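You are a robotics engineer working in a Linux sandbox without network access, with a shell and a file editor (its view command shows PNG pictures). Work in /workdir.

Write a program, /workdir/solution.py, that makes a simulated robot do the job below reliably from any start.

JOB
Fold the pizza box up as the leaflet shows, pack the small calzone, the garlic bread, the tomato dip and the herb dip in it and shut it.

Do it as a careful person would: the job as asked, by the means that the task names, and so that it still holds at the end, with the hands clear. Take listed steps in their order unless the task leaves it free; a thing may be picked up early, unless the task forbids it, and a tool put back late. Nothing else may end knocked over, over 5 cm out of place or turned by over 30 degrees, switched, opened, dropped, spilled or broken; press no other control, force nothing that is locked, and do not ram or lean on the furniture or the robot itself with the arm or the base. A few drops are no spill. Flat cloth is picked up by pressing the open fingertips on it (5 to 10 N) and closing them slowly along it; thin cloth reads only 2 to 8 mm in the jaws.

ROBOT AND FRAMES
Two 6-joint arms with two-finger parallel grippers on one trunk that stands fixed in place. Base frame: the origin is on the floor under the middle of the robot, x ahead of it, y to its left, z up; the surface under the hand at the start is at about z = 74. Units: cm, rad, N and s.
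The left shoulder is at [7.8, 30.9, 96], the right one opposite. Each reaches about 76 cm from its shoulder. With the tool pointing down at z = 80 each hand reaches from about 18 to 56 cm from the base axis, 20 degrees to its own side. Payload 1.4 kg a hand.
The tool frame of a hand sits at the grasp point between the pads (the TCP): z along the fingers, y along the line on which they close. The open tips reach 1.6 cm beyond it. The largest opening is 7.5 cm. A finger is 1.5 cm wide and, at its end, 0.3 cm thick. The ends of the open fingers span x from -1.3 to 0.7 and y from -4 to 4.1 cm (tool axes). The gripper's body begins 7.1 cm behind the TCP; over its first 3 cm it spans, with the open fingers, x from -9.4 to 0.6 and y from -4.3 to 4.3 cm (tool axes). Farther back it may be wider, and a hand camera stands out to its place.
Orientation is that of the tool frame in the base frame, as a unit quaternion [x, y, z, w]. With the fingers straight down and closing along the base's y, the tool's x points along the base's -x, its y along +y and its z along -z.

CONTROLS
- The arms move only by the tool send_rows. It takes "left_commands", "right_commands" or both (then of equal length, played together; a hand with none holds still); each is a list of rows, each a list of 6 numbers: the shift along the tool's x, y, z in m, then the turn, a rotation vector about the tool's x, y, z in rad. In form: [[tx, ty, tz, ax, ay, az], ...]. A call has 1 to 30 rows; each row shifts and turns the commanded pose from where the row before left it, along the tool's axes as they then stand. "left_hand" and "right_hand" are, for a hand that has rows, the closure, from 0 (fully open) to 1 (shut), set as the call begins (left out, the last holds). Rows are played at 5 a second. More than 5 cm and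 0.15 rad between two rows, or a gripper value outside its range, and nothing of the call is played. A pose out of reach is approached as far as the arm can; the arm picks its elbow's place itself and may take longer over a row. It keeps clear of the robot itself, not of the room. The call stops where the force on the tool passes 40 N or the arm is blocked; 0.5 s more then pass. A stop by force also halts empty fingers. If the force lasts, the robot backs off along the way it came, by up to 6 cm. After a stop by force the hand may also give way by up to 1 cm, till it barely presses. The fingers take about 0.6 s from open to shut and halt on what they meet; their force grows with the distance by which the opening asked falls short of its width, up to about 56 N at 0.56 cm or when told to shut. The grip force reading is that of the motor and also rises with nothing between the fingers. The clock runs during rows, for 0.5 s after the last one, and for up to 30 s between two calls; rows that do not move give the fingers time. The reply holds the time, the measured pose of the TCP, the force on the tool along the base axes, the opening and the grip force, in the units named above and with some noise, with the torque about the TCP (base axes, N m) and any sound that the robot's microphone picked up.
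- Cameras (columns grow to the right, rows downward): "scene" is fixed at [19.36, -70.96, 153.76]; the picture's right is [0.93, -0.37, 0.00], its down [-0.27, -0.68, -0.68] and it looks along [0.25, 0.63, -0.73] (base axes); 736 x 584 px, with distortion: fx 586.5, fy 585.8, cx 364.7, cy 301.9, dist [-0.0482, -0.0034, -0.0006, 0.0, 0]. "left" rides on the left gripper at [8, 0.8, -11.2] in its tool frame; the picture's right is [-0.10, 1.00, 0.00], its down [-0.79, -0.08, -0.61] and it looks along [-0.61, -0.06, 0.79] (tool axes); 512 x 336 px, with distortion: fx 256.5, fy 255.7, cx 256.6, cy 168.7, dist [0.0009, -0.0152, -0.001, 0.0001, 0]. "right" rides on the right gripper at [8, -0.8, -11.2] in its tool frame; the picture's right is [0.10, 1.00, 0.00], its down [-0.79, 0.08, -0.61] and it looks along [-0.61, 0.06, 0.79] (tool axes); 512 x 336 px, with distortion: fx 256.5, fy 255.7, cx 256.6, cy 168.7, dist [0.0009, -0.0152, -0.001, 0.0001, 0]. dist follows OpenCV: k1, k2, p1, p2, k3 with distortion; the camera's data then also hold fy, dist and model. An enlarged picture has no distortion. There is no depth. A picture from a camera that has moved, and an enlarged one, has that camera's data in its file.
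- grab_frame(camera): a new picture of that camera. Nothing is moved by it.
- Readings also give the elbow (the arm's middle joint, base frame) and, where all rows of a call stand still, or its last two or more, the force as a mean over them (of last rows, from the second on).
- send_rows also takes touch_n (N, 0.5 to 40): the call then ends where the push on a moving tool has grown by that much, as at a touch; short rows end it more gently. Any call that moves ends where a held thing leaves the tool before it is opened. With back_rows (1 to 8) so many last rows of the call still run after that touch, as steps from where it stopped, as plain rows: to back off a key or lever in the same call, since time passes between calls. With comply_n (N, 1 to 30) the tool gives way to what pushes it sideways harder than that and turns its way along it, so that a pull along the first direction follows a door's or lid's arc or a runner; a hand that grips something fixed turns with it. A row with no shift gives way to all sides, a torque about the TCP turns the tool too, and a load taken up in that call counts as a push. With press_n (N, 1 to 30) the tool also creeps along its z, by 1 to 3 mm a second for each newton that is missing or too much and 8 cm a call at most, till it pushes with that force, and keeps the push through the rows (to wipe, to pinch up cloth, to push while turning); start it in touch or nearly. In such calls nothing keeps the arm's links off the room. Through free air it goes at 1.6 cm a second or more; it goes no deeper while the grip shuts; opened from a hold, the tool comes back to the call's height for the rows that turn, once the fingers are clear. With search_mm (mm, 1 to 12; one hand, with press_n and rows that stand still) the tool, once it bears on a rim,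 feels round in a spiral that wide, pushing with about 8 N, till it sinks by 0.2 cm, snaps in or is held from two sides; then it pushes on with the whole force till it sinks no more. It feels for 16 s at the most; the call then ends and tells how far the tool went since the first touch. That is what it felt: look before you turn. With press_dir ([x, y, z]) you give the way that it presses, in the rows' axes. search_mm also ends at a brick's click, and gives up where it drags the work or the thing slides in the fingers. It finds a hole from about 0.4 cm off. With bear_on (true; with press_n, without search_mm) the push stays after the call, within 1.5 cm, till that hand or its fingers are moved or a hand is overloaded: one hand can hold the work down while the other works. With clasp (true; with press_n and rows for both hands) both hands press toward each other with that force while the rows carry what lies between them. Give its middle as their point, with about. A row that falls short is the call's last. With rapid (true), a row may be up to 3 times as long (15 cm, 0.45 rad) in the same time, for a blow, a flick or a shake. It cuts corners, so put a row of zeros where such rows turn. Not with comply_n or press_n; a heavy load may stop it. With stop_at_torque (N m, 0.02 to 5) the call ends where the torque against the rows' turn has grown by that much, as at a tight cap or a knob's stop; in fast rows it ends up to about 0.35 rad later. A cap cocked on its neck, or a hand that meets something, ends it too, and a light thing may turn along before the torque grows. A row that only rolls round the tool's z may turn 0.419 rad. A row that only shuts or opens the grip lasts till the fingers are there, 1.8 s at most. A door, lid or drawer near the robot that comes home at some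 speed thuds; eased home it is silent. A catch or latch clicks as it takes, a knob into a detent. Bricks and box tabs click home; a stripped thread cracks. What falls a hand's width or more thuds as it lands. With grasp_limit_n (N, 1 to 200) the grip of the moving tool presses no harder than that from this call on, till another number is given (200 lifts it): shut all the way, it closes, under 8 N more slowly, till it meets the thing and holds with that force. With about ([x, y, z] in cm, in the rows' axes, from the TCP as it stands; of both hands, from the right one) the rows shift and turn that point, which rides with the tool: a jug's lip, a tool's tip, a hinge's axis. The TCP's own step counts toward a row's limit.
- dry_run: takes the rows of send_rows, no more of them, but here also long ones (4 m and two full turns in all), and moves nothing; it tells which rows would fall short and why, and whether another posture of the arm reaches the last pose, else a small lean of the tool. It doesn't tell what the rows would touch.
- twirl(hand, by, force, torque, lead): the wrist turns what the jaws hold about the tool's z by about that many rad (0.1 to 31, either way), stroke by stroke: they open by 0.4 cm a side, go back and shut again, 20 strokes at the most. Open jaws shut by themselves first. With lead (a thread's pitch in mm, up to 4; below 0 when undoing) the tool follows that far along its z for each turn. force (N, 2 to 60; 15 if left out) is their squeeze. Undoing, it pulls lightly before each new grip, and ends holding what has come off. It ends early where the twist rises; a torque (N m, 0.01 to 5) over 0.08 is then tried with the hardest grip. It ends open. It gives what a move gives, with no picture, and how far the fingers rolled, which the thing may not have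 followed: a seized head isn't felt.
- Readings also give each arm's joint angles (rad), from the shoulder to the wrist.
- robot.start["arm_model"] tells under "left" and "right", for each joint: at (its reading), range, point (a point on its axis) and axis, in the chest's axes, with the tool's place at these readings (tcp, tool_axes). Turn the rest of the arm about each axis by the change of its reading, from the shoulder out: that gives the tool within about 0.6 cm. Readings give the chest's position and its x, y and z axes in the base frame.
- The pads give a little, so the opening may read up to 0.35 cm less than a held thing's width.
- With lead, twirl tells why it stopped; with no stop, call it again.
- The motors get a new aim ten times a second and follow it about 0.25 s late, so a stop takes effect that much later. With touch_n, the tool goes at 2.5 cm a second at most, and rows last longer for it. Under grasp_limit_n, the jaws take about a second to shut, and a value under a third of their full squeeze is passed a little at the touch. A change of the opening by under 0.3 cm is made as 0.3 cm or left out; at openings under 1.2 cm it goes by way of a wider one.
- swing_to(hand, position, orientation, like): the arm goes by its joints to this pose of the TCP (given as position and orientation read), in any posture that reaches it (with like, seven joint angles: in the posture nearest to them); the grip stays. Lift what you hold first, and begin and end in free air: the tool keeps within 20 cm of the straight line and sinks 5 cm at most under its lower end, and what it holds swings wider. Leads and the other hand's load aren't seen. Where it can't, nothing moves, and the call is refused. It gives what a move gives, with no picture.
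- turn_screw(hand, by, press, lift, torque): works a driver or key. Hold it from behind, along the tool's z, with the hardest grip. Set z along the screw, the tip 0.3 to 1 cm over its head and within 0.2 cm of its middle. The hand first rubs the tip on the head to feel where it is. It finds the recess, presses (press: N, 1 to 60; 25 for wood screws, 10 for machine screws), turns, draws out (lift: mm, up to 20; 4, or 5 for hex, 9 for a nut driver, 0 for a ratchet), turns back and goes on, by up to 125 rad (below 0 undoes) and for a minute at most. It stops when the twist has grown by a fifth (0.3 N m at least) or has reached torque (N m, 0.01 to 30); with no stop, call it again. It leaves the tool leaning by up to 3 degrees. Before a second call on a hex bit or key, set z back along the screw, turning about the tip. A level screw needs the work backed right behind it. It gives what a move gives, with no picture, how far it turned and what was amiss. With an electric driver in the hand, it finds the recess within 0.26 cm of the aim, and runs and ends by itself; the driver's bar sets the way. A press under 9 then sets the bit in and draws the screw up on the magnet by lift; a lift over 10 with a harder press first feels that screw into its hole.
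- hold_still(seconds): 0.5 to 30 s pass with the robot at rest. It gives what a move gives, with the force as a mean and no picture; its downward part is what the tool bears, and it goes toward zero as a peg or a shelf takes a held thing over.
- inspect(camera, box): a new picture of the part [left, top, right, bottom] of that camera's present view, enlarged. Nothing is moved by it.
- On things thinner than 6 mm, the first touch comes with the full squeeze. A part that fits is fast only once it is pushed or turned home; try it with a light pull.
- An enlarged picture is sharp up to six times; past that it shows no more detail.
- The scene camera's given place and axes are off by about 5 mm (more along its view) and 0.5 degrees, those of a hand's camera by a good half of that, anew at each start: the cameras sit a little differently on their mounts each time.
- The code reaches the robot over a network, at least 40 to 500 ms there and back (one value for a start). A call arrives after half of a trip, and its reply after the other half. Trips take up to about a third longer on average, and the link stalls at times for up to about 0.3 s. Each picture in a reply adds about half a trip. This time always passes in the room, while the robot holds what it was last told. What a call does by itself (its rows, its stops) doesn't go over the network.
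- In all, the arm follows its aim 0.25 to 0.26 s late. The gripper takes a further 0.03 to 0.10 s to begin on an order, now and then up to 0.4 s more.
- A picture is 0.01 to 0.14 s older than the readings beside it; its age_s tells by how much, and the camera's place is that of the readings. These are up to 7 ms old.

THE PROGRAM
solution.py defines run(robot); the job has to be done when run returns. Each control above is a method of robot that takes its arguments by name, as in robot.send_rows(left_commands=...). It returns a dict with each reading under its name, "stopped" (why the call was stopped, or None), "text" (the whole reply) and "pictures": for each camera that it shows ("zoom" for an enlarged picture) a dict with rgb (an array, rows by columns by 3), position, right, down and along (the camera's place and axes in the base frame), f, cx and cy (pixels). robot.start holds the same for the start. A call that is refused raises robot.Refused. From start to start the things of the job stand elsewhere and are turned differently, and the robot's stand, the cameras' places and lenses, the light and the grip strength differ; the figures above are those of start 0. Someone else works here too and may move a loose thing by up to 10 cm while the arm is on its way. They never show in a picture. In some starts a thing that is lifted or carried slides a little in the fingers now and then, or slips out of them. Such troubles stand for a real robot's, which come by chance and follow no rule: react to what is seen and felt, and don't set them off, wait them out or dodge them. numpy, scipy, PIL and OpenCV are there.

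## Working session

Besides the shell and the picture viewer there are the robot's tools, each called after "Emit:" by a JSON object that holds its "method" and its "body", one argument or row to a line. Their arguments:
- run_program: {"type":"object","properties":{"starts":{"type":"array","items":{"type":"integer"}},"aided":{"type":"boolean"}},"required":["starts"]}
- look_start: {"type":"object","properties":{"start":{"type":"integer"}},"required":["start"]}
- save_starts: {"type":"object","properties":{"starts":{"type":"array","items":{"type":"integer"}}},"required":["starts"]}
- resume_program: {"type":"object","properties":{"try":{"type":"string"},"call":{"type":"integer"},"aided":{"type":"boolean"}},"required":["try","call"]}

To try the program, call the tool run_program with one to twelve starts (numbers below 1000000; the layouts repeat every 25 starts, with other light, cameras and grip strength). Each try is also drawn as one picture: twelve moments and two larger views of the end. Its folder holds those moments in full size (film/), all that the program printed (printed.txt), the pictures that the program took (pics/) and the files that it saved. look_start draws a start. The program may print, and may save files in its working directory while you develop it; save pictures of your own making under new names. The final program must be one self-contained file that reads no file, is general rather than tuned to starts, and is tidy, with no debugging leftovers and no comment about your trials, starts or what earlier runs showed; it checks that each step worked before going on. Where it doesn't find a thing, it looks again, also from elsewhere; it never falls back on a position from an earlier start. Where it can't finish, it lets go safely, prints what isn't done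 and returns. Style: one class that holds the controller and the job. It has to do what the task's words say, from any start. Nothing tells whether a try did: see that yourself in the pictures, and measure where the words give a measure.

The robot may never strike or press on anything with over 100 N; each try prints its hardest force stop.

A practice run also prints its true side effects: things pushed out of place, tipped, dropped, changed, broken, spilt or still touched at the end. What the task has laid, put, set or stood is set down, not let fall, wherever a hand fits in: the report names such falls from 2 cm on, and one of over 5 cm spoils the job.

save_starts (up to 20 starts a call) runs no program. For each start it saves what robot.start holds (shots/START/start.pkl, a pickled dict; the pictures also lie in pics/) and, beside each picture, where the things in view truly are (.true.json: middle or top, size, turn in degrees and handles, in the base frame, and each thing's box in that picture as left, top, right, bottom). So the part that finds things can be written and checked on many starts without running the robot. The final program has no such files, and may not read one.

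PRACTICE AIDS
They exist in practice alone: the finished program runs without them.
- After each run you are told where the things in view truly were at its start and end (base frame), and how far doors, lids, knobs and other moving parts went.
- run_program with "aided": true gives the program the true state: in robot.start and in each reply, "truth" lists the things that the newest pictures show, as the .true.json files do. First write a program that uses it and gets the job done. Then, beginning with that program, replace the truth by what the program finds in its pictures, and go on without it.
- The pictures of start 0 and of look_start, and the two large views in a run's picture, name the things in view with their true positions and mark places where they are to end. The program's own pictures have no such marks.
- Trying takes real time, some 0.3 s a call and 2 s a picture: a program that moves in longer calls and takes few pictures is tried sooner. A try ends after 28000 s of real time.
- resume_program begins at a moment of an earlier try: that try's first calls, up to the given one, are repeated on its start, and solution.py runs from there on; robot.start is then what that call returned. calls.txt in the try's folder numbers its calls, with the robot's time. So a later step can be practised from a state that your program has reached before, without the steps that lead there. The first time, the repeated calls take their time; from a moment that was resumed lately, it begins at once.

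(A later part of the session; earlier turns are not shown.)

```bash
cd /workdir && cat src/a_geom.py src/c_motion.py
```

```text
"""Folds the pizza box, packs it and shuts it. Lengths in cm, angles in degrees, joints in rad."""
import contextlib
import functools
import itertools
import re
from types import SimpleNamespace

import cv2
import numpy as np
from scipy.optimize import least_squares
from scipy.sparse.csgraph import dijkstra
from scipy.spatial.distance import cdist
from scipy.spatial.transform import Rotation

HANDS = ('left', 'right')
OTHER = {'left': 'right', 'right': 'left'}
TABLE = 74.0
EX, EY, UP = np.eye(3)


# ---------------------------------------------------------------- poses (4 x 4 matrices)

def vec(*values):
    return np.array(values, float)


def unit(v):
    return v / np.linalg.norm(v, axis=-1, keepdims=True)


def cos(degrees):
    return np.cos(np.radians(degrees))


def sin(degrees):
    return np.sin(np.radians(degrees))


def shift(*offset):
    pose = np.eye(4)
    pose[:3, 3] = np.ravel(offset)
    return pose


def spin(rotvec, about=(0, 0, 0)):
    """The turn by one or many rotation vectors (rad) about a point."""
    pose = np.tile(np.eye(4), np.shape(rotvec)[:-1] + (1, 1))
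    pose[..., :3, :3] = Rotation.from_rotvec(rotvec).as_matrix()
    pose[..., :3, 3] = about - pose[..., :3, :3] @ about
    return pose


def turn(axis, degrees, about=(0, 0, 0)):
    return spin(np.radians(degrees) * axis, about)


def rotvec_of(pose):
    return Rotation.from_matrix(pose[..., :3, :3]).as_rotvec()


def apply(pose, points):
    return np.asarray(points) @ pose[:3, :3].T + pose[:3, 3]


def on_table(x, y, yaw=0.0):
    return shift(x, y, TABLE) @ turn(UP, yaw)


def table_grid(low, high, cell):
    return np.dstack(np.meshgrid(*map(np.arange, low, high, (cell, cell)), TABLE, indexing='ij'))


def yaw_of(pose):
    return np.degrees(np.arctan2(pose[1, 0], pose[0, 0]))


def difference(a, b):
    """Shift and rotation vector, in the base axes, that lead from pose a to pose b."""
    return np.concatenate([b[..., :3, 3] - a[..., :3, 3], rotvec_of(b @ np.linalg.inv(a))], -1)


def nudge(pose, step):
    return shift(step[:3]) @ spin(step[3:], pose[:3, 3]) @ pose


# ---------------------------------------------------------------- the arms

JOINTS = [0, 1, 3, 4, 5, 6]  # the third of the seven readings is no joint
STIFFNESS = vec(80, 80, 80, 10, 10, 10) * 100  # N cm per rad
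FRICTION = vec(6.5, 30, 19, 20.5, 17, 13) / 1000  # how far a moving joint trails its aim
DRAG = vec(0, 0, 0, .4, .4, .4)  # by how many rows a joint lags behind the first three
# The usual shift and tilt of each joint and of the camera's mount, and the sag of joints 2 to 5.
FLAWS = np.r_[np.repeat([.6, .008] + [.15, .006] * 5 + [.3, .006], 3), .003, .003, .015, .015]
PLAY = np.diag(np.repeat([.05, .0025], 3) ** 2)  # the variance that such flaws do not explain
EYE = vec(8, 0, -11.2)  # a hand's camera in the tool frame
SIGHT = unit(vec(-.38, 0, .92))  # its line of sight to where the fingers are not in the way
TIP = 1.6  # the fingertips lie this far beyond the TCP
OPEN = 7.5
# The hand as balls in the tool frame: x, z, radius for a finger; x, y, z, radius for the rest.
FINGER_BALLS = vec(
    (0, 1.3, .3), (0, .5, .35), (-1.2, .5, .35), (0, -.5, .4), (-1.2, -.5, .4), (-2.4, -.5, .4),
    (-.1, -1.8, .65), (-1.8, -1.8, .65), (-3.5, -1.8, .65),
    (-.3, -3.2, .95), (-2.2, -3.2, .95), (-4, -3.2, .95), (-5.7, -3.5, .95),
    (-.5, -5, 1.4), (-2.5, -5, 1.4), (-4.5, -5, 1.4), (-6.7, -4.7, 1.4), (-8.8, -4.8, 1.4))
PALM_BALLS = vec(
    *[(x, y, -7.5, 1.7) for x in (-8, -5.6, -3.2, -.8) for y in (-3, 0, 3)],
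    *[(-4.4, 0, z, 3.1) for z in (-10.5, -13.5, -16.5)], (-8.3, 0, -10.5, 2),
    (1, 0, -11.7, 1), (3.3, 0, -11.7, 1), (5.6, 0, -11.7, 1), (8.6, 0, -11.7, 2.4))


def arm_from(model, chest):
    """The geometry of an arm from its entry in arm_model."""
    arm = SimpleNamespace(at=np.array(model['at'])[JOINTS], tool=shift(model['tcp'] + chest))
    arm.low, arm.high = np.array(model['range'])[JOINTS].T
    point = arm.point = np.array(model['point'])[JOINTS] + chest
    axis = arm.axis = unit(np.array(model['axis'])[JOINTS])
    arm.tool[:3, :3] = Rotation.from_matrix(np.transpose(model['tool_axes'])).as_matrix()
    wrist = point[4] + axis[4] * ((point[5] - point[4]) @ axis[4])
    arm.wrist = apply(np.linalg.inv(arm.tool), wrist)
    set_flaws(arm, np.zeros(len(FLAWS)))
    fore = apply(spin(axis[2] * .24), unit(point[3] - point[2]))
    out = unit(point[4] - wrist)
    rods = [(1, point[1], point[2], 4.3, 7),
            (1, point[2] - 1.5 * axis[2], point[2] + 1.5 * axis[2], 5, 2),
            (2, point[3] - 21 * fore, point[3] - 18 * fore, 5, 2),
            (2, point[3] - 15 * fore, point[3], 3.8, 6),
            (2, point[3] - 1.5 * axis[2], point[3] + 1.5 * axis[2], 3.9, 2),
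            (3, wrist + 4.5 * out, wrist + 7.5 * out, 3.8, 2),
            (3, (point[3] + point[4]) / 2, point[4], 3.8, 1)]
    arm.ball_link = [link for link, _, _, _, count in rods for _ in range(count)]
    arm.balls = vec(*[(*p, r) for _, a, b, r, count in rods for p in np.linspace(a, b, count)])
    arm.load = np.zeros((0, 4))
    return arm


def set_flaws(arm, shares):
    """Sets how the real arm differs from its model, in shares of the usual flaws."""
    joints, mount, arm.sag = np.split(shares * FLAWS, (36, 42))
    arm.mount = nudge(shift(EYE), mount) @ shift(-EYE)
    arm.flaws = [shift(offset) @ spin(tilt + 4 * axis * (axis @ tilt), point)
                 for (offset, tilt), axis, point in zip(joints.reshape(6, 2, 3), arm.axis, arm.point)]


def links(arm, q, flawed=False):
    """For each row of joint angles, how the six links have moved from the model's posture."""
    q = np.atleast_2d(q)
    pose, poses = np.eye(4), []
    for i in range(6):
        if flawed:
            pose = pose @ arm.flaws[i]
        pose = pose @ spin(np.outer(q[:, i] - arm.at[i], arm.axis[i]), arm.point[i])
        poses.append(pose)
    return np.stack(poses, 1)


def joint_lines(arm, q):
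    """Points and axes of the joints, and the pose of the tool."""
    moved = links(arm, q)
    points = np.einsum('nkij,kj->nki', moved[..., :3, :3], arm.point) + moved[..., :3, 3]
    return points, np.einsum('nkij,kj->nki', moved[..., :3, :3], arm.axis), moved[:, 5] @ arm.tool


def jacobian(arm, q, at=(0, 0, 0)):
    points, axes, tool = joint_lines(arm, q)
    place = tool[:, :3, :3] @ at + tool[:, :3, 3]
    return np.concatenate([np.cross(axes, place[:, None] - points), axes], -1).swapaxes(1, 2)


def weight_torques(arm, q):
    """The torque of the arm's own weight on joints 2 to 5 (N m)."""
    points, axes, tool = joint_lines(arm, q)
    hand = (2 * points[:, 5:] + tool[:, None, :3, 3]) / 3
    middles = np.concatenate([(points[:, 1:5] + points[:, 2:6]) / 2, hand], 1)
    masses = np.triu(np.ones((4, 5))) * vec(1.3, 1, .45, .4, .7)
    levers = masses @ middles - masses.sum(1)[:, None] * points[:, 1:5]
    return .098 * np.sum(np.cross(levers, -UP) * axes[:, 1:5], -1)


def read_pose(arm, q):
    """The tool's pose as the robot reckons it."""
    return links(arm, q)[:, 5] @ arm.tool


def true_pose(arm, q):
    """The tool's pose with the flaws that the cameras have shown."""
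    q = np.array(q, ndmin=2)
    q[:, 1:5] += weight_torques(arm, q) * arm.sag
    return links(arm, q, flawed=True)[:, 5] @ arm.tool


def solve(arm, poses):
    """Joint angles of the flawless arm for tool poses, and the reach that is left over."""
    poses = np.concatenate([[arm.tool], np.reshape(poses, (-1, 4, 4))])
    x, y, z = poses[:, :3, 0], poses[:, :3, 1], poses[:, :3, 2]
    wrist = poses[:, :3, :3] @ arm.wrist + poses[:, :3, 3] - arm.point[0]
    outward = unit(wrist * (1, 1, 0))
    across = np.cross(UP, outward)
    fifth = unit(np.cross(z, across))

    def flat(v, ahead=outward):
        return np.sum(v * ahead, -1) + 1j * v[..., 2]

    shoulder, elbow, fourth = flat(arm.point[1:4] - arm.point[0], outward[0])
    pitch = flat(fifth) / flat(fifth)[0]
    span = flat(wrist) + (fourth - flat(wrist)[0]) * pitch - shoulder
    upper, fore, length = abs(elbow - shoulder), abs(fourth - elbow), abs(span)
    rise = np.angle(span) + np.arccos(
        np.clip((upper ** 2 + length ** 2 - fore ** 2) / (2 * upper * length), -1, 1))
    slope = np.angle(span - upper * np.exp(1j * rise))
    q = np.stack([
        np.arctan2(outward[:, 1], outward[:, 0]) * arm.axis[0, 2],
        -rise, rise - slope, slope - np.angle(pitch),
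        np.arcsin(np.sum(z * across, 1)) * np.sign(arm.axis[4] @ fifth[0]),
        np.arctan2(np.sum(fifth * y, 1), -np.sum(fifth * x, 1)) * np.sign(arm.axis[5] @ z[0])], 1)
    return q[1:] - q[0] + arm.at, (upper + fore - length)[1:]


def solve_true(arm, poses):
    """Joint readings at which the real arm has its tool at these poses."""
    poses = np.reshape(poses, (-1, 4, 4))
    q = solve(arm, poses)[0]
    weight = vec(1, 1, 1, 15, 15, 15)[:, None]
    for _ in range(6):
        miss = difference(true_pose(arm, q), poses)[..., None] * weight
        slope = (jacobian(arm, q) * weight).swapaxes(1, 2)
        step = np.linalg.solve(slope @ slope.swapaxes(1, 2) + .5 * np.eye(6), slope @ miss)
        q = np.clip(q + step[..., 0].clip(-.2, .2), arm.low + .01, arm.high - .01)
    if abs(miss).max() > 1:
        raise RuntimeError('a pose is out of reach')
    return q


def balls(arm, q, width):
    """The arm as balls: their middles for each posture, their radii and the room each likes."""
    x, z, radius = FINGER_BALLS.T
    fingers = [np.c_[x, side * (width / 2 + .8 * radius), z, radius] for side in (1, -1)]
    hand = np.vstack([PALM_BALLS, *fingers, arm.load])
    middles = np.vstack([arm.balls[:, :3], apply(arm.tool, hand[:, :3])])
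    moved = links(arm, q)[:, arm.ball_link + [5] * len(hand)]
    behind = np.r_[np.full(len(arm.balls), 99), TIP - hand[:, 2]]
    behind[len(behind) - len(arm.load):] = 99
    return SimpleNamespace(
        middle=np.einsum('nkij,kj->nki', moved[..., :3, :3], middles) + moved[..., :3, 3],
        radius=np.r_[arm.balls[:, 3], hand[:, 3]], room=(behind / 4).clip(.5, 3), at_tip=behind < TIP)


def block(pose, low, high):
    """An obstacle: a cuboid between two corners, given in the frame of a pose."""
    return np.linalg.inv(pose @ shift(np.add(low, high) / 2)), np.subtract(high, low) / 2


def block_distance(solid, points):
    beyond = np.abs(apply(solid[0], points)) - solid[1]
    return np.sqrt(np.square(np.maximum(beyond, 0)).sum(-1))


def finger_pose(point, tilt=0.0, lean=0.0, roll=0.0, width=0.0):
    """A tool pointing down with the tip of its -y finger at a point, closing along y.

    tilt swings the fingertips toward +y, lean toward -x, and roll turns the hand round them.
    """
    axes = np.eye(4)
    axes[:3, :3] = Rotation.from_euler('XYZ', (tilt, lean + 180, -roll), degrees=True).as_matrix()
    return shift(point + width / 2 * vec(0, cos(tilt), sin(tilt)) - TIP * axes[:3, 2]) @ axes


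UPRIGHT_FINGERS = [finger_pose(1.9 * UP, *angles) for angles in itertools.product(
    range(-30, 31, 15), range(-30, 31, 15), range(0, 360, 30))]


# ---------------------------------------------------------------- the box

CARD = .27


def box_panels():
    """The flat blank: origin in the middle of the base, y toward the lid, z up."""
    panels = {}

    def add(name, parent, pivot, outward, corners):
        corners = np.c_[corners, np.full(len(corners), CARD / 2)]
        pivot, outward = vec(*pivot, CARD / 2), vec(*outward, 0)
        hinge = shift(pivot)
        hinge[:3, :2] = np.transpose([np.cross(UP, outward), -outward])
        panels[name] = SimpleNamespace(parent=parent, hinge=hinge, corners=corners,
                                       length=((corners - pivot) @ outward).max())

    def both(*half):
        return list(half) + [(-x, y) for x, y in reversed(half)]

    add('base', None, (0, 0), (0, -1), both((9.65, -10.18), (9.65, 10.17)))
    add('front', 'base', (0, -10.18), (0, -1), both((9.8, -15.05), (9.8, -10.18)))
    add('top', 'front', (0, -15.05), (0, -1), both((9.36, -15.75), (9.4, -15.05)))
    add('inner', 'top', (0, -15.75), (0, -1), both(
        (3.55, -20.4), (3.75, -20.7), (6.85, -20.7), (7.08, -20.4), (9.05, -20.4), (9.36, -15.75)))
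    add('back', 'base', (0, 10.17), (0, 1), both((9.68, 10.17), (9.68, 15.04)))
    add('lid', 'back', (0, 15.04), (0, 1), both((9.27, 15.04), (9.27, 34.36)))
    add('flap', 'lid', (0, 34.36), (0, 1), both((8.72, 34.36), (7.55, 38.57)))
    for name, s in (('left', -1), ('right', 1)):
        side, flip = name + ' side', vec(s, 1)
        add(side, 'base', (9.65 * s, 0), (s, 0),
            flip * [(9.65, -9.82), (14.52, -9.82), (14.52, 9.82), (9.65, 9.82)])
        add(name + ' front ear', side, (12.17 * s, -9.82), (0, -1), flip * [
            (9.98, -15.77), (13.25, -15.77), (14.35, -13.75), (14.35, -9.82), (9.98, -9.82)])
        add(name + ' back ear', side, (12.17 * s, 9.82), (0, 1), flip * [
            (9.98, 9.82), (14.35, 9.82), (14.35, 13.5), (13.28, 15.53), (9.98, 15.53)])
        add(name + ' wing', 'lid', (9.2 * s, 26.3), (s, 0), flip * [
            (9.2, 15.75), (10.1, 16.05), (10.95, 16.7), (11.7, 17.6), (12.4, 18.7), (13.3, 20.35),
            (13.3, 32.25), (9.2, 33.75)])
    return panels


PANELS = box_panels()


def panel_poses(box, folds):
    """For each panel, the pose that takes the flat blank's coordinates to where it stands."""
    poses = {None: box}
    for name, panel in PANELS.items():
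        crease = turn(panel.hinge[:3, 0], -folds.get(name, 0), panel.hinge[:3, 3])
        poses[name] = poses[panel.parent] @ crease
    return poses


def polar(along, angle, radius):
    """A point of a panel folded by an angle, in the frame of its hinge (y points inward)."""
    return vec(along, -radius * cos(angle), radius * sin(angle))


FRONT = ('front', 'top', 'inner', 'left front ear', 'right front ear')
LID = ('back', 'lid', 'flap', 'left wing', 'right wing')
# Rolling the inner wall in: y and z of the inner fingertip, tilt, opening, and force in y and z.
HOOK = ((-10, 10, 25, 5.5, 0, 0), (-9.3, 4.3, 25, 5.5, 0, 0), (-5.9, 5.7, 25, 5.5, 0, 0),
        (-3, 7.8, 22, 5.5, 1.5, .5), (0, 8.5, 20, 5.5, 2, 0), (2, 8.3, 20, 5.5, 2.5, -.5),
        (3.3, 7.1, 20, 5.5, 2, -2), (3.7, 5.2, 20, 5.5, 1.5, -3), (3.7, 4.2, 14, 4.2, 2, -3),
        (3.2, 3.1, 7, 3.4, 2, -3), (2.3, 2.2, 0, 2.4, 2, -2), (1.2, 1.8, 0, 1.3, 2, 0))
TUCK = ((-4.5, 12, 20, 5.5, 0, 0), (-4, 8.2, 20, 5.5, 0, 0), (-2.7, 8.2, 20, 5.5, 1, 0),
        (.8, 8.2, 20, 5.5, 2, -.5), (3.3, 6.8, 15, 5.5, 3, -1.5), (4, 5.1, 10, 5.5, 1.6, -4),
        (3.8, 2.9, 5, 5.5, .7, -6), (3.7, 2.4, 3, 4.2, .7, -5), (3.1, 1.6, 0, 3.3, .7, -4),
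        (2.2, 1, 0, 2.3, 1, -2), (.4, 1, 0, 0, 0, 0))
# Swinging the lid over: the angles of back wall and lid, how far from the flap's crease the
# fingertip pushes, its tilt, the opening and the force.
SWING = ((24, 30, 4.5, 60, 0, 1), (38, 36, 9, 58, 0, 1), (52, 42, 13, 52, 0, 2),
         (72, 42, 14.5, 45, 0, 3), (86, 40, 14.5, 40, 0, 3), (88, 40, 14, 28, 0, 3),
         (90, 42, 14, 28, 6.3, 3), (90, 54, 14, 32, 6.3, 3), (90, 64, 14, 36, 6.3, 3),
< truncated lines 346-446 >
...self.reading = reply
        self.clicks += str(reply.get('heard')).count('click')
        return reply

    def send(self, aims, **settings):
        """Sends the arms through these joint aims, with the fingers at their set widths."""
        count = np.arange(max(map(len, aims.values())))
        aims = {hand: rows.take(count, 0, mode='clip') for hand, rows in aims.items()}
        poses = {hand: np.concatenate([[arm.command], read_pose(
            arm, np.clip(aims[hand], arm.low + .003, arm.high - .003))])
            for hand, arm in self.arms.items() if hand in aims}
        steps = {hand: np.linalg.inv(p[:-1]) @ p[1:] for hand, p in poses.items()}
        parts = np.max([np.maximum(np.linalg.norm(s[:, :3, 3], axis=1) / 4.9,
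                                   np.linalg.norm(rotvec_of(s), axis=1) / .148)
                        for s in steps.values()], 0).astype(int) + 1
        rows = {hand: [np.r_[apply(spin(-w * k / n), step[:3, 3]) / 100, w] / n
                       for step, w, n in zip(s, rotvec_of(s), parts) for k in range(n)]
                for hand, s in steps.items()}
        for first in range(0, parts.sum(), 30):
            batch = {hand + '_commands': np.array(r[first:first + 30]).tolist()
                     for hand, r in rows.items()}
            if 'fall short' in self.call('dry_run', **batch)['text']:
                self.break_off(aims, 'a move is out of reach')
            grips = {hand + '_hand': 1 - self.arms[hand].width / OPEN for hand in aims}
            reply = self.call('send_rows', **batch, **grips, **settings)
            for hand, arm in self.arms.items():
                for row in rows.get(hand, [])[first:first + 30]:
                    arm.command = arm.command @ shift(100 * row[:3]) @ spin(row[3:])
                if reply['stopped'] or hand + ' hand out of reach' in reply['text']:
                    arm.command = read_pose(arm, self.joints(hand))[0]
            slip = re.search(r'row (\d+).*left the tool', reply['stopped'] or '')
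            if slip:
                played = np.searchsorted(parts.cumsum(), first + int(slip[1]))
                return self.send({hand: aims[hand][played:] if hand in aims else self.staying(hand)
                                  for hand in HANDS}, **settings)
            if reply['stopped']:
                self.break_off(HANDS, 'a move was stopped')

    def break_off(self, hands, why):
        """After a move that was not played out, goes on from where the arms are."""
        for hand in hands:
            arm = self.arms[hand]
            arm.goal, arm.lead, arm.force = self.joints(hand), np.zeros(6), np.zeros(3)
        raise RuntimeError(why)

    def aims(self, hand, goals, forces):
        """Joint aims that lead the goals by the joints' friction and by the force to be given."""
        arm = self.arms[hand]
        if abs(goals[-1] - arm.goal).max() > .01:
            goals, forces = [*goals, goals[-1], goals[-1]], [*forces, forces[-1], forces[-1]]
        aims = []
        for goal in goals:
            step, arm.goal = goal - arm.goal, goal
            arm.lead = np.clip(arm.lead + step * FRICTION / .002, -FRICTION, FRICTION)
            arm.trim = arm.trim * np.exp(-abs(step) / .05) * (arm.trim * arm.lead > 0)
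            aims.append(goal + arm.lead + arm.trim + DRAG * step)
        arm.force = forces[-1]
        levers = jacobian(arm, goals, TIP * UP)[:, :3]
        return aims + np.einsum('nij,ni->nj', levers, forces) / STIFFNESS

    def staying(self, hand, rows=1):
        arm = self.arms[hand]
        return self.aims(hand, [arm.goal] * rows, [arm.force] * rows)

    def follow(self, hand, poses, force=None, width=None, pace=1.5, **settings):
        """Moves on straight lines through poses, pushing with one force or with one at each."""
        arm = self.arms[hand]
        poses = np.concatenate([[self.goal(hand)], np.reshape(poses, (-1, 4, 4))])
        forces = np.tile(arm.force, (len(poses), 1))
        if force is not None:
            forces[1:] = force
        if width is not None:
            arm.width = width
        way, pushes = [], []
        for k, step in enumerate(difference(poses[:-1], poses[1:])):
            change = forces[k + 1] - forces[k]
            size = max(np.linalg.norm(step * (1, 1, 1, 14, 14, 14)) / pace, abs(change).max() / 6)
            for share in np.linspace(0, 1, int(size) + 2)[1:]:
                way.append(nudge(poses[k], step * share))
                pushes.append(forces[k] + change * share)
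        self.send({hand: self.aims(hand, solve_true(arm, way), pushes)}, **settings)

    def together(self, ways):
        """Moves both hands in step, each through its own row of poses."""
        self.send({hand: self.aims(hand, solve_true(self.arms[hand], poses), np.zeros((len(poses), 3)))
                   for hand, poses in ways.items()})

    def push(self, hand, force):
        self.follow(hand, self.goal(hand), force)

    def grip(self, hand, width, rows=2, **settings):
        """Sets the opening and returns what it comes to."""
        self.arms[hand].width = width
        self.send({hand: self.staying(hand, rows)}, **settings)
        return self.reading[hand + '_grip_width']

    def pinch(self, hand, squeeze=200, rows=3):
        """Shuts the hand with at most that force, and returns the width of what it holds."""
        return self.grip(hand, 0, rows, grasp_limit_n=squeeze)

    def release(self, hand, width=OPEN):
        """Lets the arm go slack where it is, so that it does not jump, and opens the hand."""
        arm = self.arms[hand]
        arm.goal, arm.lead, arm.force = self.joints(hand), np.zeros(6), np.zeros(3)
        self.grip(hand, arm.width, rows=1)
        self.grip(hand, width, grasp_limit_n=200)

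    def back_off(self, hand, distance):
        self.follow(hand, self.goal(hand) @ shift(0, 0, -distance), 0)

    def settle(self, hand, within=.15):
        """Works the joints that friction holds off their goals closer to them."""
        arm = self.arms[hand]
        levers = jacobian(arm, arm.goal)[0, :3]
        for _ in range(4):
            miss = arm.goal - self.joints(hand)
            if np.linalg.norm(levers @ miss) < within:
                break
            matters = abs(miss) * np.linalg.norm(levers, axis=0).clip(10) > within / 2
            led = np.sign(miss) * arm.lead > .8 * FRICTION
            arm.trim = arm.trim + matters * led * .9 * miss.clip(-.025, .025)
            arm.lead = np.where(matters & ~led, .85 * np.sign(miss) * FRICTION, arm.lead)
            self.grip(hand, arm.width, rows=1)

    # ------------------------------------------------------------ planning

    def solids(self, without=(), box=None, **folds):
        """All that the arms have to keep clear of."""
        named = dict(self.things)
        if self.box is not None:
            poses = panel_poses(self.box if box is None else box, {**self.folds, **folds})
            for name, panel in PANELS.items():
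                named[name] = block(poses[name], panel.corners.min(0) - CARD / 2 * UP,
                                    panel.corners.max(0) + CARD / 2 * UP)
        return [TABLE_TOP] + [solid for name, solid in named.items() if name not in without]

    def gaps(self, hand, q, width, solids):
        """The arm's balls in some postures, their gaps to the solids, and the joints' play."""
        arm = self.arms[hand]
        body = balls(arm, q, width)
        gap = np.min([block_distance(solid, body.middle) for solid in solids], 0)
        for solid in ROBOT_BODY:
            gap[:, 5:] = np.minimum(gap[:, 5:], block_distance(solid, body.middle[:, 5:]))
        wrist = len(arm.balls)
        to_upper_arm = np.linalg.norm(body.middle[:, wrist:, None] - body.middle[:, None, :6:2], axis=3).min(2)
        gap[:, wrist:] = np.minimum(gap[:, wrist:], to_upper_arm - 6)
        return body, gap - body.radius, np.minimum(q - arm.low, arm.high - q).min(1)

    def rate(self, hand, options, solids, frame=np.eye(4)):
        """The options, given in a frame, that the hand can carry out: the cheapest first."""
        arm = self.arms[hand]

        def reach(poses, margin):
            q, spare = solve(arm, poses)
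            q, spare = q.reshape(len(poses), -1, 6), spare.reshape(len(poses), -1).min(1)
            return q, spare, (spare > 8 * margin) & ((q > arm.low + margin) & (q < arm.high - margin)).all((1, 2))

        if not options:
            return []
        poses = frame @ np.array([way.poses for way in options])
        q, _, fits = reach(poses, 0)
        if not fits.any():
            return []
        options, poses, q = list(itertools.compress(options, fits)), poses[fits], q[fits].reshape(-1, 6)
        body, gaps, play = self.gaps(hand, q, options[0].width, solids)
        tight = np.maximum((1 - gaps / body.room)[:, ~body.at_tip].max(1), 1 - play / .4)
        q, spare, fits = reach(poses @ np.linalg.inv(true_pose(arm, q)).reshape(poses.shape) @ poses, .06)
        tight = np.maximum(tight.reshape(len(poses), -1).max(1), .8 - spare / 5)
        rated = []
        for k, middle in enumerate(np.split(body.middle, len(poses))):
            if fits[k] and tight[k] <= TOO_TIGHT:
                way = SimpleNamespace(**vars(options[k]), hand=hand, q=q[k])
                way.poses, way.cost = poses[k], way.cost + tightness_cost(tight[k])
                way.body = SimpleNamespace(middle=middle, radius=body.radius)
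                rated.append(way)
        return sorted(rated, key=lambda way: way.cost)

    @staticmethod
    def best_beside(ways, body):
        """The best of the rated ways, and its cost, with the other arm where body says."""
        cost, best = np.inf, None
        for way in ways:
            if way.cost >= cost:
                break
            total = way.cost + tightness_cost(crowding(way.body, body))
            if total < cost:
                cost, best = total, way
        return cost, best

    def best(self, hand, options, without=(), alone=False, frame=None):
        """The best of the options, given in the frame of the box, beside the other arm or alone."""
        ways = self.rate(hand, options, self.solids(without), self.box if frame is None else frame)
        other = self.arms[OTHER[hand]]
        cost, way = self.best_beside(ways, balls(other, other.parked if alone else other.goal, other.width))
        if cost > 25:
            raise RuntimeError('the %s hand cannot get at its work' % hand)
        way.cost = cost
        return way

    def best_pair(self, holds, works):
        """The cost and the two ways that go best together."""
        best = np.inf, None, None
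        for work in works[::len(works) // 3 + 1] if holds else []:
            for _ in range(2):
                hold = self.best_beside(holds, work.body)[1]
                cost, work = self.best_beside(works, hold.body)
            if cost + hold.cost < best[0]:
                best = cost + hold.cost, hold, work
            if best[0] < holds[0].cost + works[0].cost + .5:
                break
        return best

    @staticmethod
    def best_chain(stages):
        """One rated pose from each stage, so that the joints move little: the cost and the poses."""
        if not all(stages):
            return np.inf, None
        costs, chains, last = np.zeros(1), [[]], None
        for ways in stages:
            q = np.array([way.q[0] for way in ways])
            moves = np.zeros((1, len(q))) if last is None else cdist(last, q, 'sqeuclidean')
            total = costs[:, None] + 2 * moves + 4 * moves ** 2 + [way.cost for way in ways]
            chains = [chains[k] + [way.poses[0]] for k, way in zip(total.argmin(0), ways)]
            costs, last = total.min(0), q
        return costs.min() / len(stages), np.array(chains[costs.argmin()])

    def body(self, hand):
        arm = self.arms[hand]
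        return balls(arm, solve(arm, self.pose(hand))[0], self.reading[hand + '_grip_width'])

    def travel(self, hand, pose, width=None, without=()):
        """Takes the hand to a pose on a way that keeps clear of everything."""
        arm = self.arms[hand]
        widest = max(arm.width, width or 0)
        solids, other = self.solids(without), self.body(OTHER[hand])

        def tightness(q):
            body, gaps, play = self.gaps(hand, q, widest, solids)
            apart = (cdist(body.middle.reshape(-1, 3), other.middle[0]) - other.radius).min(1)
            gaps = np.minimum(gaps, apart.reshape(gaps.shape) - body.radius)
            return 1 - np.minimum(gaps.min(1) / 4, play / .3)

        def line(a, b, step):
            return np.linspace(a, b, int(abs(b - a).max() / step) + 2)[1:]

        if arm.force.any():
            self.push(hand, 0)
        ends = np.array([self.goal(hand), pose])
        aside = vec(3, arm.point[0, 1] / 3, 1)
        lifted = [shift(offset) @ ends for offset in (0 * UP, 4 * UP, 9 * UP, 15 * UP, aside)]
        nodes = solve(arm, np.concatenate(lifted + [[self.rest_pose(hand)]]))[0]
        nodes[2:] = nodes[2:].clip(arm.low + .25, arm.high - .25)
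        at_ends = tightness(nodes[:2])
        for spread, allowed in ((.2, .3), (.35, .55), (.5, .8)):
            seeds = nodes[self.random.integers(0, 11, (2, 60))]
            share = self.random.random((60, 1))
            extra = seeds[0] * share + seeds[1] * (1 - share) + self.random.normal(0, spread, (60, 6))
            nodes = np.vstack([nodes, extra[tightness(extra) < allowed]])
            weighted = nodes * (2, 2, 1.5, 1, 1, .5)
            lengths = cdist(weighted, weighted) + .05
            for _ in range(150):
                distance, before = dijkstra(lengths, indices=1, return_predecessors=True)
                if np.isinf(distance[0]):
                    break
                k, goals = 0, []
                while k != 1:
                    q = line(nodes[k], nodes[before[k]], .015)
                    near_end = (at_ends + .05 - cdist(q, nodes[:2])).max(1)
                    if np.any(tightness(q) > np.maximum(allowed, near_end)):
                        lengths[k, before[k]] = lengths[before[k], k] = np.inf
                        break
                    goals.extend(line(nodes[k], nodes[before[k]], .11))
                    k = before[k]
                else:
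                    arm.width = arm.width if width is None else width
                    goals = solve_true(arm, read_pose(arm, goals))
                    return self.send({hand: self.aims(hand, goals, np.zeros((len(goals), 3)))})
        raise RuntimeError('the %s hand finds no way' % hand)

    def rest_pose(self, hand):
        y = self.arms[hand].point[0, 1]
        return shift(29, 1.25 * y, TABLE + 19) @ turn(UP, -35 * np.sign(y)) @ finger_pose(0, lean=-10)

    def rest(self, hand):
        if np.linalg.norm(difference(self.goal(hand), self.rest_pose(hand))) > 1:
            self.travel(hand, self.rest_pose(hand))
```

```bash
cd /workdir && sed -n 340,381p src/a_geom.py && sed -n 1,70p src/c_motion.py
```

```text
        (2.2, 1, 0, 2.3, 1, -2), (.4, 1, 0, 0, 0, 0))
# Swinging the lid over: the angles of back wall and lid, how far from the flap's crease the
# fingertip pushes, its tilt, the opening and the force.
SWING = ((24, 30, 4.5, 60, 0, 1), (38, 36, 9, 58, 0, 1), (52, 42, 13, 52, 0, 2),
         (72, 42, 14.5, 45, 0, 3), (86, 40, 14.5, 40, 0, 3), (88, 40, 14, 28, 0, 3),
         (90, 42, 14, 28, 6.3, 3), (90, 54, 14, 32, 6.3, 3), (90, 64, 14, 36, 6.3, 3),
         (90, 78, 14, 26, 6.3, 3))


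def flap_crease(back, lid):
    return panel_poses(np.eye(4), {'back': back, 'lid': lid})['lid'] @ PANELS['flap'].hinge


# ---------------------------------------------------------------- what goes into it

def oval(length, width, start=0, end=360):
    angles = np.linspace(start, end, 25)
    return np.c_[length / 2 * cos(angles), width / 2 * sin(angles), 0 * angles]


def dip(place, likeness):
    return SimpleNamespace(
        size=vec(4.8, 4.8, 2.9), outline=np.vstack([oval(4.7, 4.7), oval(3.9, 3.9)]), seen_at=2.9,
        yaws=[0], squeeze=6.5, place=place, likeness=likeness)


# An item is known by an outline, at a height, with a likeness in log(red/green) and log(green/blue).
ITEMS = {
    'calzone': SimpleNamespace(
        size=vec(10.4, 5.4, 3), outline=oval(8.8, 8.8, 0, 180) - 2.3 * EY, seen_at=2,
        yaws=range(0, 360, 4), squeeze=4.5, place=(-3.5, 2.8),
        likeness=lambda red, yellow: ramp(red, .26, .36) * ramp(yellow, .2, .3)),
    'garlic bread': SimpleNamespace(
        size=vec(10.4, 4.5, 2.4), outline=oval(10.6, 4.6), seen_at=1.5,
        yaws=range(0, 180, 4), squeeze=4.5, place=(4, 2.8),
        likeness=lambda red, yellow: ramp(yellow - red, .14, .22) * ramp(red, 0, .06)),
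    'tomato dip': dip((-4.5, -5.4), lambda red, yellow: ramp(red - yellow, .1, .4)),
    'herb dip': dip((4.5, -5.4), lambda red, yellow: ramp(-red, 0, .2))}
BOARD = SimpleNamespace(
    size=vec(27, 11.5, 1), outline=vec((-1, -1, 0), (1, -1, 0), (1, 1, 0), (-1, 1, 0)) * (13.5, 5.75, 0),
    seen_at=1, yaws=range(0, 180, 3), likeness=lambda red, yellow: ramp(red + yellow, .2, .42))

# ---------------------------------------------------------------- the controller and the job

ROBOT_BODY = [block(np.eye(4), (-10, -46, 83), (18.2, 46, 89.5)),
              block(np.eye(4), (-8, -8, 0), (8, 8, 84)),
              block(np.eye(4), (-8, -4, 88), (3, 4, 160))]
TABLE_TOP = block(np.eye(4), (-200, -200, 0), (200, 200, TABLE))
TOO_TIGHT = .75  # 0 is ample room or play, 1 is a touch or a joint at its end


def option(poses, width=0.0, cost=0.0, **notes):
    """One way for a hand to do a step."""
    return SimpleNamespace(poses=np.array(poses), width=width, cost=cost, **notes)


def tightness_cost(tightness):
    return 6 * np.maximum(tightness, 0) ** 2 + 30 * (tightness > TOO_TIGHT)


def crowding(a, b):
    """How tight it gets between two arms, over all their postures."""
    gaps = cdist(a.middle.reshape(-1, 3), b.middle.reshape(-1, 3))
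    gaps = gaps.reshape(len(a.middle), -1, len(b.middle), len(b.radius)).min((0, 2))
    return 1 - (gaps - a.radius[:, None] - b.radius).min() / 4


class Job:
    def __init__(self, robot):
        self.robot = robot
        self.reading = robot.start
        self.cameras = {name: camera_of(picture) for name, picture in robot.start['pictures'].items()}
        self.arms = {}
        chest = np.array(robot.start['chest position'])
        for hand in HANDS:
            arm = self.arms[hand] = arm_from(robot.start['arm_model'][hand], chest)
            arm.goal = self.joints(hand)
            arm.command = read_pose(arm, arm.goal)[0]
            arm.parked = solve(arm, self.rest_pose(hand))[0]
            arm.camera = np.linalg.inv(arm.command) @ self.cameras[hand].pose
            arm.lead, arm.trim, arm.force, arm.width = np.zeros(6), np.zeros(6), np.zeros(3), OPEN
        self.casts = dict.fromkeys(self.cameras, 0)
        self.scene_flaw = np.eye(4)
        self.box = None
        self.folds = dict.fromkeys(CREASES, 0.0)
        self.things, self.places = {}, {}
        self.bare_table, self.table_edge = None, None
        self.front_hand, self.rear_hand, self.near, self.far = None, None, None, None
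        self.holder, self.held_at = None, None
        self.clicks = 0
        self.random = np.random.default_rng(0)

    # ------------------------------------------------------------ moving

    def joints(self, hand):
        return np.array(self.reading[hand + '_joint angles'])[JOINTS]

    def pose(self, hand):
        return true_pose(self.arms[hand], self.joints(hand))[0]

    def goal(self, hand):
        return true_pose(self.arms[hand], self.arms[hand].goal)[0]

    def call(self, control, **arguments):
        reply = getattr(self.robot, control)(**arguments)
        if 'left_position' in reply:
            self.reading = reply
        self.clicks += str(reply.get('heard')).count('click')
        return reply

    def send(self, aims, **settings):
        """Sends the arms through these joint aims, with the fingers at their set widths."""
```

```bash
cd /workdir && sed -n 1,330p src/f_steps.py
```

```text
    # ------------------------------------------------------------ holding and sliding the box

    def press(self, way, newtons=22):
        self.travel(way.hand, way.poses[0], way.width)
        self.follow(way.hand, way.poses[1], pace=.7)
        self.push(way.hand, -newtons * UP)

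    def lift_off(self, hand):
        self.push(hand, 0)
        self.follow(hand, shift(0, 0, 3) @ self.goal(hand))

    def hold_down(self):
        """The rear hand presses on the base, so that the front hand has room to work on the front wall."""
        for _ in range(3):
            if self.arms[self.rear_hand].force.any():
                return
            box, points = self.box, itertools.product((-3, 0, 3), (0, 4))
            cost, hold, _ = self.best_pair(
                self.rate(self.rear_hand, self.press_options(points), self.solids(), box),
                self.rate(self.front_hand, self.raise_options(), self.solids(FRONT), box))
            if cost > 25:
                break
            self.rest(self.front_hand)
            self.press(hold)
            self.look(self.front_hand)
            if np.linalg.norm(difference(box, self.box)) > 2.5:
                self.lift_off(self.rear_hand)
        raise RuntimeError('the hands cannot get at the front wall')

    def take(self, hand, squeeze=200):
        """Shuts the hand on a panel."""
        if self.pinch(hand, squeeze) < .1:
            raise RuntimeError('the fingers have missed the card')

    def hold_front(self, height=1.5):
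        """The front hand takes the box by its rolled wall."""
        if self.holder is None:
            way = self.handle_way(height, .7)
            self.travel(way.hand, way.poses[0], way.width)
            self.settle(way.hand, .3)
            self.follow(way.hand, way.poses[1])
            self.settle(way.hand)
            self.take(way.hand)
            self.holder, self.held_at = way.hand, way.poses[1]

    def let_go(self, rise, width=OPEN):
        hand, self.holder = self.holder, None
        self.release(hand, width)
        self.back_off(hand, rise)

    def room_at(self, place, aloft):
        """How much room the box has at a place, among the things and on the table."""
        box = on_table(*place)
        poses = panel_poses(box, self.folds)
        rim = np.vstack([apply(poses[name], strewn(panel.corners, 1.5)[0]) for name, panel in PANELS.items()])
        rooms = [block_distance(solid, rim).min() - 1.5 for solid in [*self.things.values(), *ROBOT_BODY]]
        return min(*rooms, rim[:, 0].min() - (20 if aloft else 14),
                   self.corners(['base'], box)[:, 0].min() - self.table_edge)

    def best_place(self, liked, plans, aloft):
        """A place near the liked one (x, y, yaw) to which the box can slide and where the plans work."""
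        arm, here = self.arms[self.holder], self.state()[:3]
        box, goal, grasp = self.box, arm.goal, np.linalg.inv(self.box) @ self.pose(self.holder)
        if self.front_hand == 'left':
            liked = liked[0], -liked[1], np.sign(here[2]) * 180 - liked[2]
        steps, squeezed = vec(1.5, 2.5, 4), min(0, self.room_at(here, False)) - .5

        @functools.cache
        def cost(offset):
            place = liked + steps * offset
            if self.room_at(place, aloft) < 0 or any(
                    self.room_at(between, False) < squeezed for between in np.linspace(here, place, 6)[1:-1]):
                return np.inf
            try:
                self.box = on_table(*place)
                held = self.best(self.holder, [option([grasp])], PANELS, alone=True)
                arm.goal = held.q[0]
                return held.cost + sum(plan().cost for plan in plans) + np.square(offset).sum() / 15
            except RuntimeError:
                return np.inf
            finally:
                self.box, arm.goal = box, goal

        offsets = sorted(itertools.product(range(-4, 9, 2), range(-8, 7, 2), range(-8, 7, 2)), key=np.linalg.norm)
        best = next((offset for offset in offsets if cost(offset) < np.inf), None)
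        if best is None:
            raise RuntimeError('there is no place for the box where the hands can work on it')
        while True:
            better = min((tuple(best + step) for step in np.vstack([np.eye(3), -np.eye(3)])), key=cost)
            if cost(better) > cost(best) - .1:
                self.P('place', liked + steps * best, 'cost %.1f' % cost(best), cost.cache_info().currsize)
                return on_table(*liked + steps * best)
            best = better

    def bring(self, liked, *plans, aloft=False):
        """The holding hand slides the box to where the plans work; returns the way of the first."""
        hand, target = self.holder, self.best_place(liked, plans, aloft)
        for _ in range(2):
            if np.linalg.norm(difference(self.box, target) * np.repeat([1, 30], 3)) > 1.5:
                self.rest(OTHER[hand])
                self.held_at = target @ np.linalg.inv(self.box) @ self.goal(hand)
                self.follow(hand, self.held_at, 0, pace=1)
                self.settle(hand, .3)
                self.box = target
                self.look(OTHER[hand])
        return plans[0]()

    def take_aloft(self, way):
        """The holding hand tips the box, and the other closes on a panel."""
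        box, moves = self.box, way.moves
        if way.lift:
            self.rest(way.hand)
            self.together({self.holder: moves @ self.held_at})
            self.settle(self.holder, .3)
        try:
            self.box = moves[-1] @ box
            self.travel(way.hand, way.poses[0], OPEN)
        finally:
            self.box = box
        self.settle(way.hand, .5)
        self.follow(way.hand, way.poses[1])
        self.settle(way.hand, .3)
        self.note('around', way.hand, pic=True)
        self.take(way.hand)

    def until(self, least):
        """Counts the attempts while a crease is folded less than it should be."""
        for attempt in range(5):
            short = [name for name, angle in least.items() if self.folds[name] < angle - attempt]
            if not short:
                return
            if attempt < 4:
                yield attempt
        raise RuntimeError('the %s does not stay folded' % short[0])

    # ------------------------------------------------------------ folding the tray

    def raise_front(self):
        """Takes the front end of the blank up, and ends with the front hand shut on it."""
        hand = self.front_hand
        self.hold_down()
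        for _ in range(4):
            way, inward = self.best(hand, self.raise_options(), FRONT), self.box[:3, 1]
            over, planted, at_edge = way.poses[:3]
            if self.folds['front'] < 5:
                self.travel(hand, over, way.width)
                self.follow(hand, shift(0, 0, .9) @ planted)
                self.settle(hand)
                for loosening in (True, False):
                    self.follow(hand, planted, -3 * UP, pace=.3)
                    self.follow(hand, at_edge, 5 * inward - 3 * UP, pace=.15)
                    self.note('edge', hand)
                    if loosening:
                        self.follow(hand, [shift(0, 0, z) @ at_edge for z in (1.6, .6)], 5 * inward, pace=.5)
                        self.follow(hand, shift(0, 0, .6) @ planted, 0, pace=.3)
            else:
                self.travel(hand, shift(-1.5 * inward) @ over, way.width)
                self.follow(hand, shift(.5 * UP - 1.5 * inward) @ planted)
                self.settle(hand)
                self.follow(hand, shift(.5 * UP + .5 * inward) @ at_edge, 5 * inward, pace=.5)
            self.follow(hand, way.poses[3:6], 5 * inward, pace=.8)
            self.follow(hand, way.poses[6:-1], 2 * inward)
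            self.note('upright', hand, pic=True)
            if self.pinch(hand) > .1:
                self.follow(hand, way.poses[-1], 0)
                self.folds['front'], self.holder, self.held_at = way.angle, hand, way.poses[-1]
                return
            self.look(hand, 'front')
        raise RuntimeError('the front wall does not come up')

    def lean_outward(self):
        """Takes a new hold on the front wall, from which the blank can be tipped away from the robot."""
        self.rest(self.rear_hand)
        way = self.handle_way(3, 0, 80, 20)
        self.release(way.hand, 1.3)
        self.follow(way.hand, way.poses[1])
        self.settle(way.hand, .3)
        self.take(way.hand)
        self.held_at = way.poses[1]
        self.look(self.rear_hand)

    def start_sides(self):
        """Flat sides cannot be picked up, so the blank is tipped by its front wall to crease them."""
        for side in (self.far, self.near):
            name = side + ' side'
            for _ in self.until({name: 32}):
                if self.holder is None:
                    self.raise_front()
                    self.lift_off(self.rear_hand)
                    self.look(self.rear_hand, 'front')
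                if side == self.near:
                    self.lean_outward()
                way = self.bring((39, -9, 10), lambda: self.side_way(name), aloft=True)
                self.take_aloft(way)
                moves = way.moves
                askew = difference(moves[-1] @ way.poses[2], way.poses[1])
                along = [nudge(move @ way.poses[2], askew * share ** 4)
                         for move, share in zip(moves, np.linspace(0, 1, len(moves)))]
                self.together({self.holder: moves[::-1] @ self.held_at, way.hand: along[::-1]})
                self.follow(way.hand, way.poses[3])
                self.call('hold_still', seconds=2)
                self.follow(way.hand, way.poses[2])
                self.release(way.hand)
                self.follow(way.hand, way.poses[4])
                self.push(self.holder, -10 * UP)
                self.push(self.holder, 0)
                self.folds.update({name: 43, side + ' front ear': -10})
                self.look(way.hand, name)

    def lay_front_down(self):
        hand = self.front_hand
        if self.holder == hand:
            self.bring((39, -9, 10), lambda: self.overbend_way(self.near + ' side'), self.flatten_way)
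            self.rest(self.rear_hand)
            self.let_go(9)
            self.folds['front'] = 45
            self.look(hand, 'front')
        for _ in range(3):
            if self.folds['front'] < 22:
                return
            way = self.flatten_way()
            self.rest(self.rear_hand)
            self.travel(hand, way.poses[0], 0)
            self.follow(hand, way.poses[1:], pace=1.2)
            self.push(hand, -8 * UP)
            self.lift_off(hand)
            self.folds['front'] = 14
            self.look(hand, 'front')
        raise RuntimeError('the front wall does not lie down')

    def raise_side(self, side):
        """Bends a side over till it stays upright, and holds it while its front ear is folded in."""
        name, ear, hand = side + ' side', side + ' front ear', self.rear_hand
        for _ in self.until({name: 74, ear: 60}):
            self.lay_front_down()
            self.rest(self.front_hand)
            way = self.overbend_way(name)
            self.travel(hand, way.poses[0], OPEN)
            self.follow(hand, way.poses[1])
            self.settle(hand, .3)
            self.take(hand)
            if self.folds[name] < 78:
                self.follow(hand, way.poses[2:5 if self.folds[ear] < 30 else 4], -3 * UP)
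                self.call('hold_still', seconds=15)
                self.note('over', hand, pic=True)
                self.follow(hand, way.poses[5], 0)
                self.folds[side + ' back ear'] -= 5
            self.follow(hand, way.poses[6])
            self.folds[name], self.holder, self.held_at = 90, hand, way.poses[6]
            self.look(self.front_hand, name)
            if self.folds[ear] < 60:
                ahead = {self.near: lambda: self.overbend_way(self.far + ' side'),
                         self.far: lambda: self.sweep_way(self.near + ' back ear', 115, alone=True)}
                self.fold_front_ear(self.bring((39, -3, 21), lambda: self.ear_way(ear), ahead[side]))
                self.folds[ear] = 78
            self.let_go(5, 4)
            self.rest(hand)
            self.look(self.front_hand, name, ear)

    def fold_front_ear(self, way):
        hand = way.hand
        self.push(self.holder, -8 * UP)
        self.travel(hand, way.poses[0], OPEN)
        self.follow(hand, shift(1.5 * UP) @ way.poses[1])
        self.settle(hand, .3)
        self.follow(hand, way.poses[1], -8 * UP, pace=.7)
        self.follow(hand, way.poses[2], width=3.5, pace=3)
        self.follow(hand, way.poses[3:-2], 0, OPEN, pace=1.2)
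        self.settle(hand, .4)
        self.call('hold_still', seconds=2)
        self.note('ear', hand, pic=True)
        self.follow(hand, way.poses[-2:])

    def sweep(self, name, way, seconds):
        hand = way.hand
        self.travel(hand, shift(5 * UP) @ way.poses[0], 0)
        self.follow(hand, way.poses[:-1])
        self.follow(hand, way.poses[-1], pace=.7)
        self.settle(hand, .2)
        self.call('hold_still', seconds=seconds)
        self.note('swept', hand, pic=True)
        self.follow(hand, [*way.poses[-2:0:-1], shift(5 * UP) @ way.poses[1]])

    def raise_sides(self):
        for side in (self.near, self.far):
            self.raise_side(side)

    def fold_back_ears(self):
        hand, names = self.front_hand, ('left back ear', 'right back ear')
        for _ in self.until(dict.fromkeys(names, 40)):
            self.rest(self.rear_hand)
            self.press(self.best(hand, self.press_options([(0, -5)], width=0)), 15)
            self.look(self.rear_hand)
            for name in names:
                if self.folds[name] < 40:
                    self.sweep(name, self.sweep_way(name, 115), 1)
                    self.folds[name] = 60
            self.look(self.rear_hand, *names)
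            self.lift_off(hand)

    def stroke(self, table):
        """Leads the front hand through a table of places, openings and forces at the front wall."""
        way = self.best(self.front_hand, self.roll_options(table), FRONT)
        self.travel(way.hand, way.poses[0], way.width)
        forces = np.array([self.box[:3, :3] @ (0, y, z) for *_, y, z in table])
        for width, rows in itertools.groupby(range(1, len(table)), lambda k: table[k][3]):
            rows = list(rows)
            self.follow(way.hand, way.poses[rows], forces[rows], width, pace=1)
        width = self.pinch(way.hand, rows=6)
        self.note('stroke', way.hand, pic=True)
        return width

    def roll_front(self):
        hand = self.front_hand
        for _ in self.until({'inner': 75}):
            self.hold_down()
            if self.folds['front'] < 42:
                self.raise_front()
                hinge = self.box @ self.hinge('front')
                self.follow(hand, turn(hinge[:3, 0], self.folds['front'] - 94, hinge[:3, 3]) @ self.held_at)
                self.call('hold_still', seconds=5)
                self.let_go(9)
                self.folds['front'] = 52
                self.look(hand, 'front')
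            if self.folds['top'] < 28:
                self.stroke(HOOK)
                self.release(hand)
                self.back_off(hand, 6)
                self.folds['top'] = 42
```

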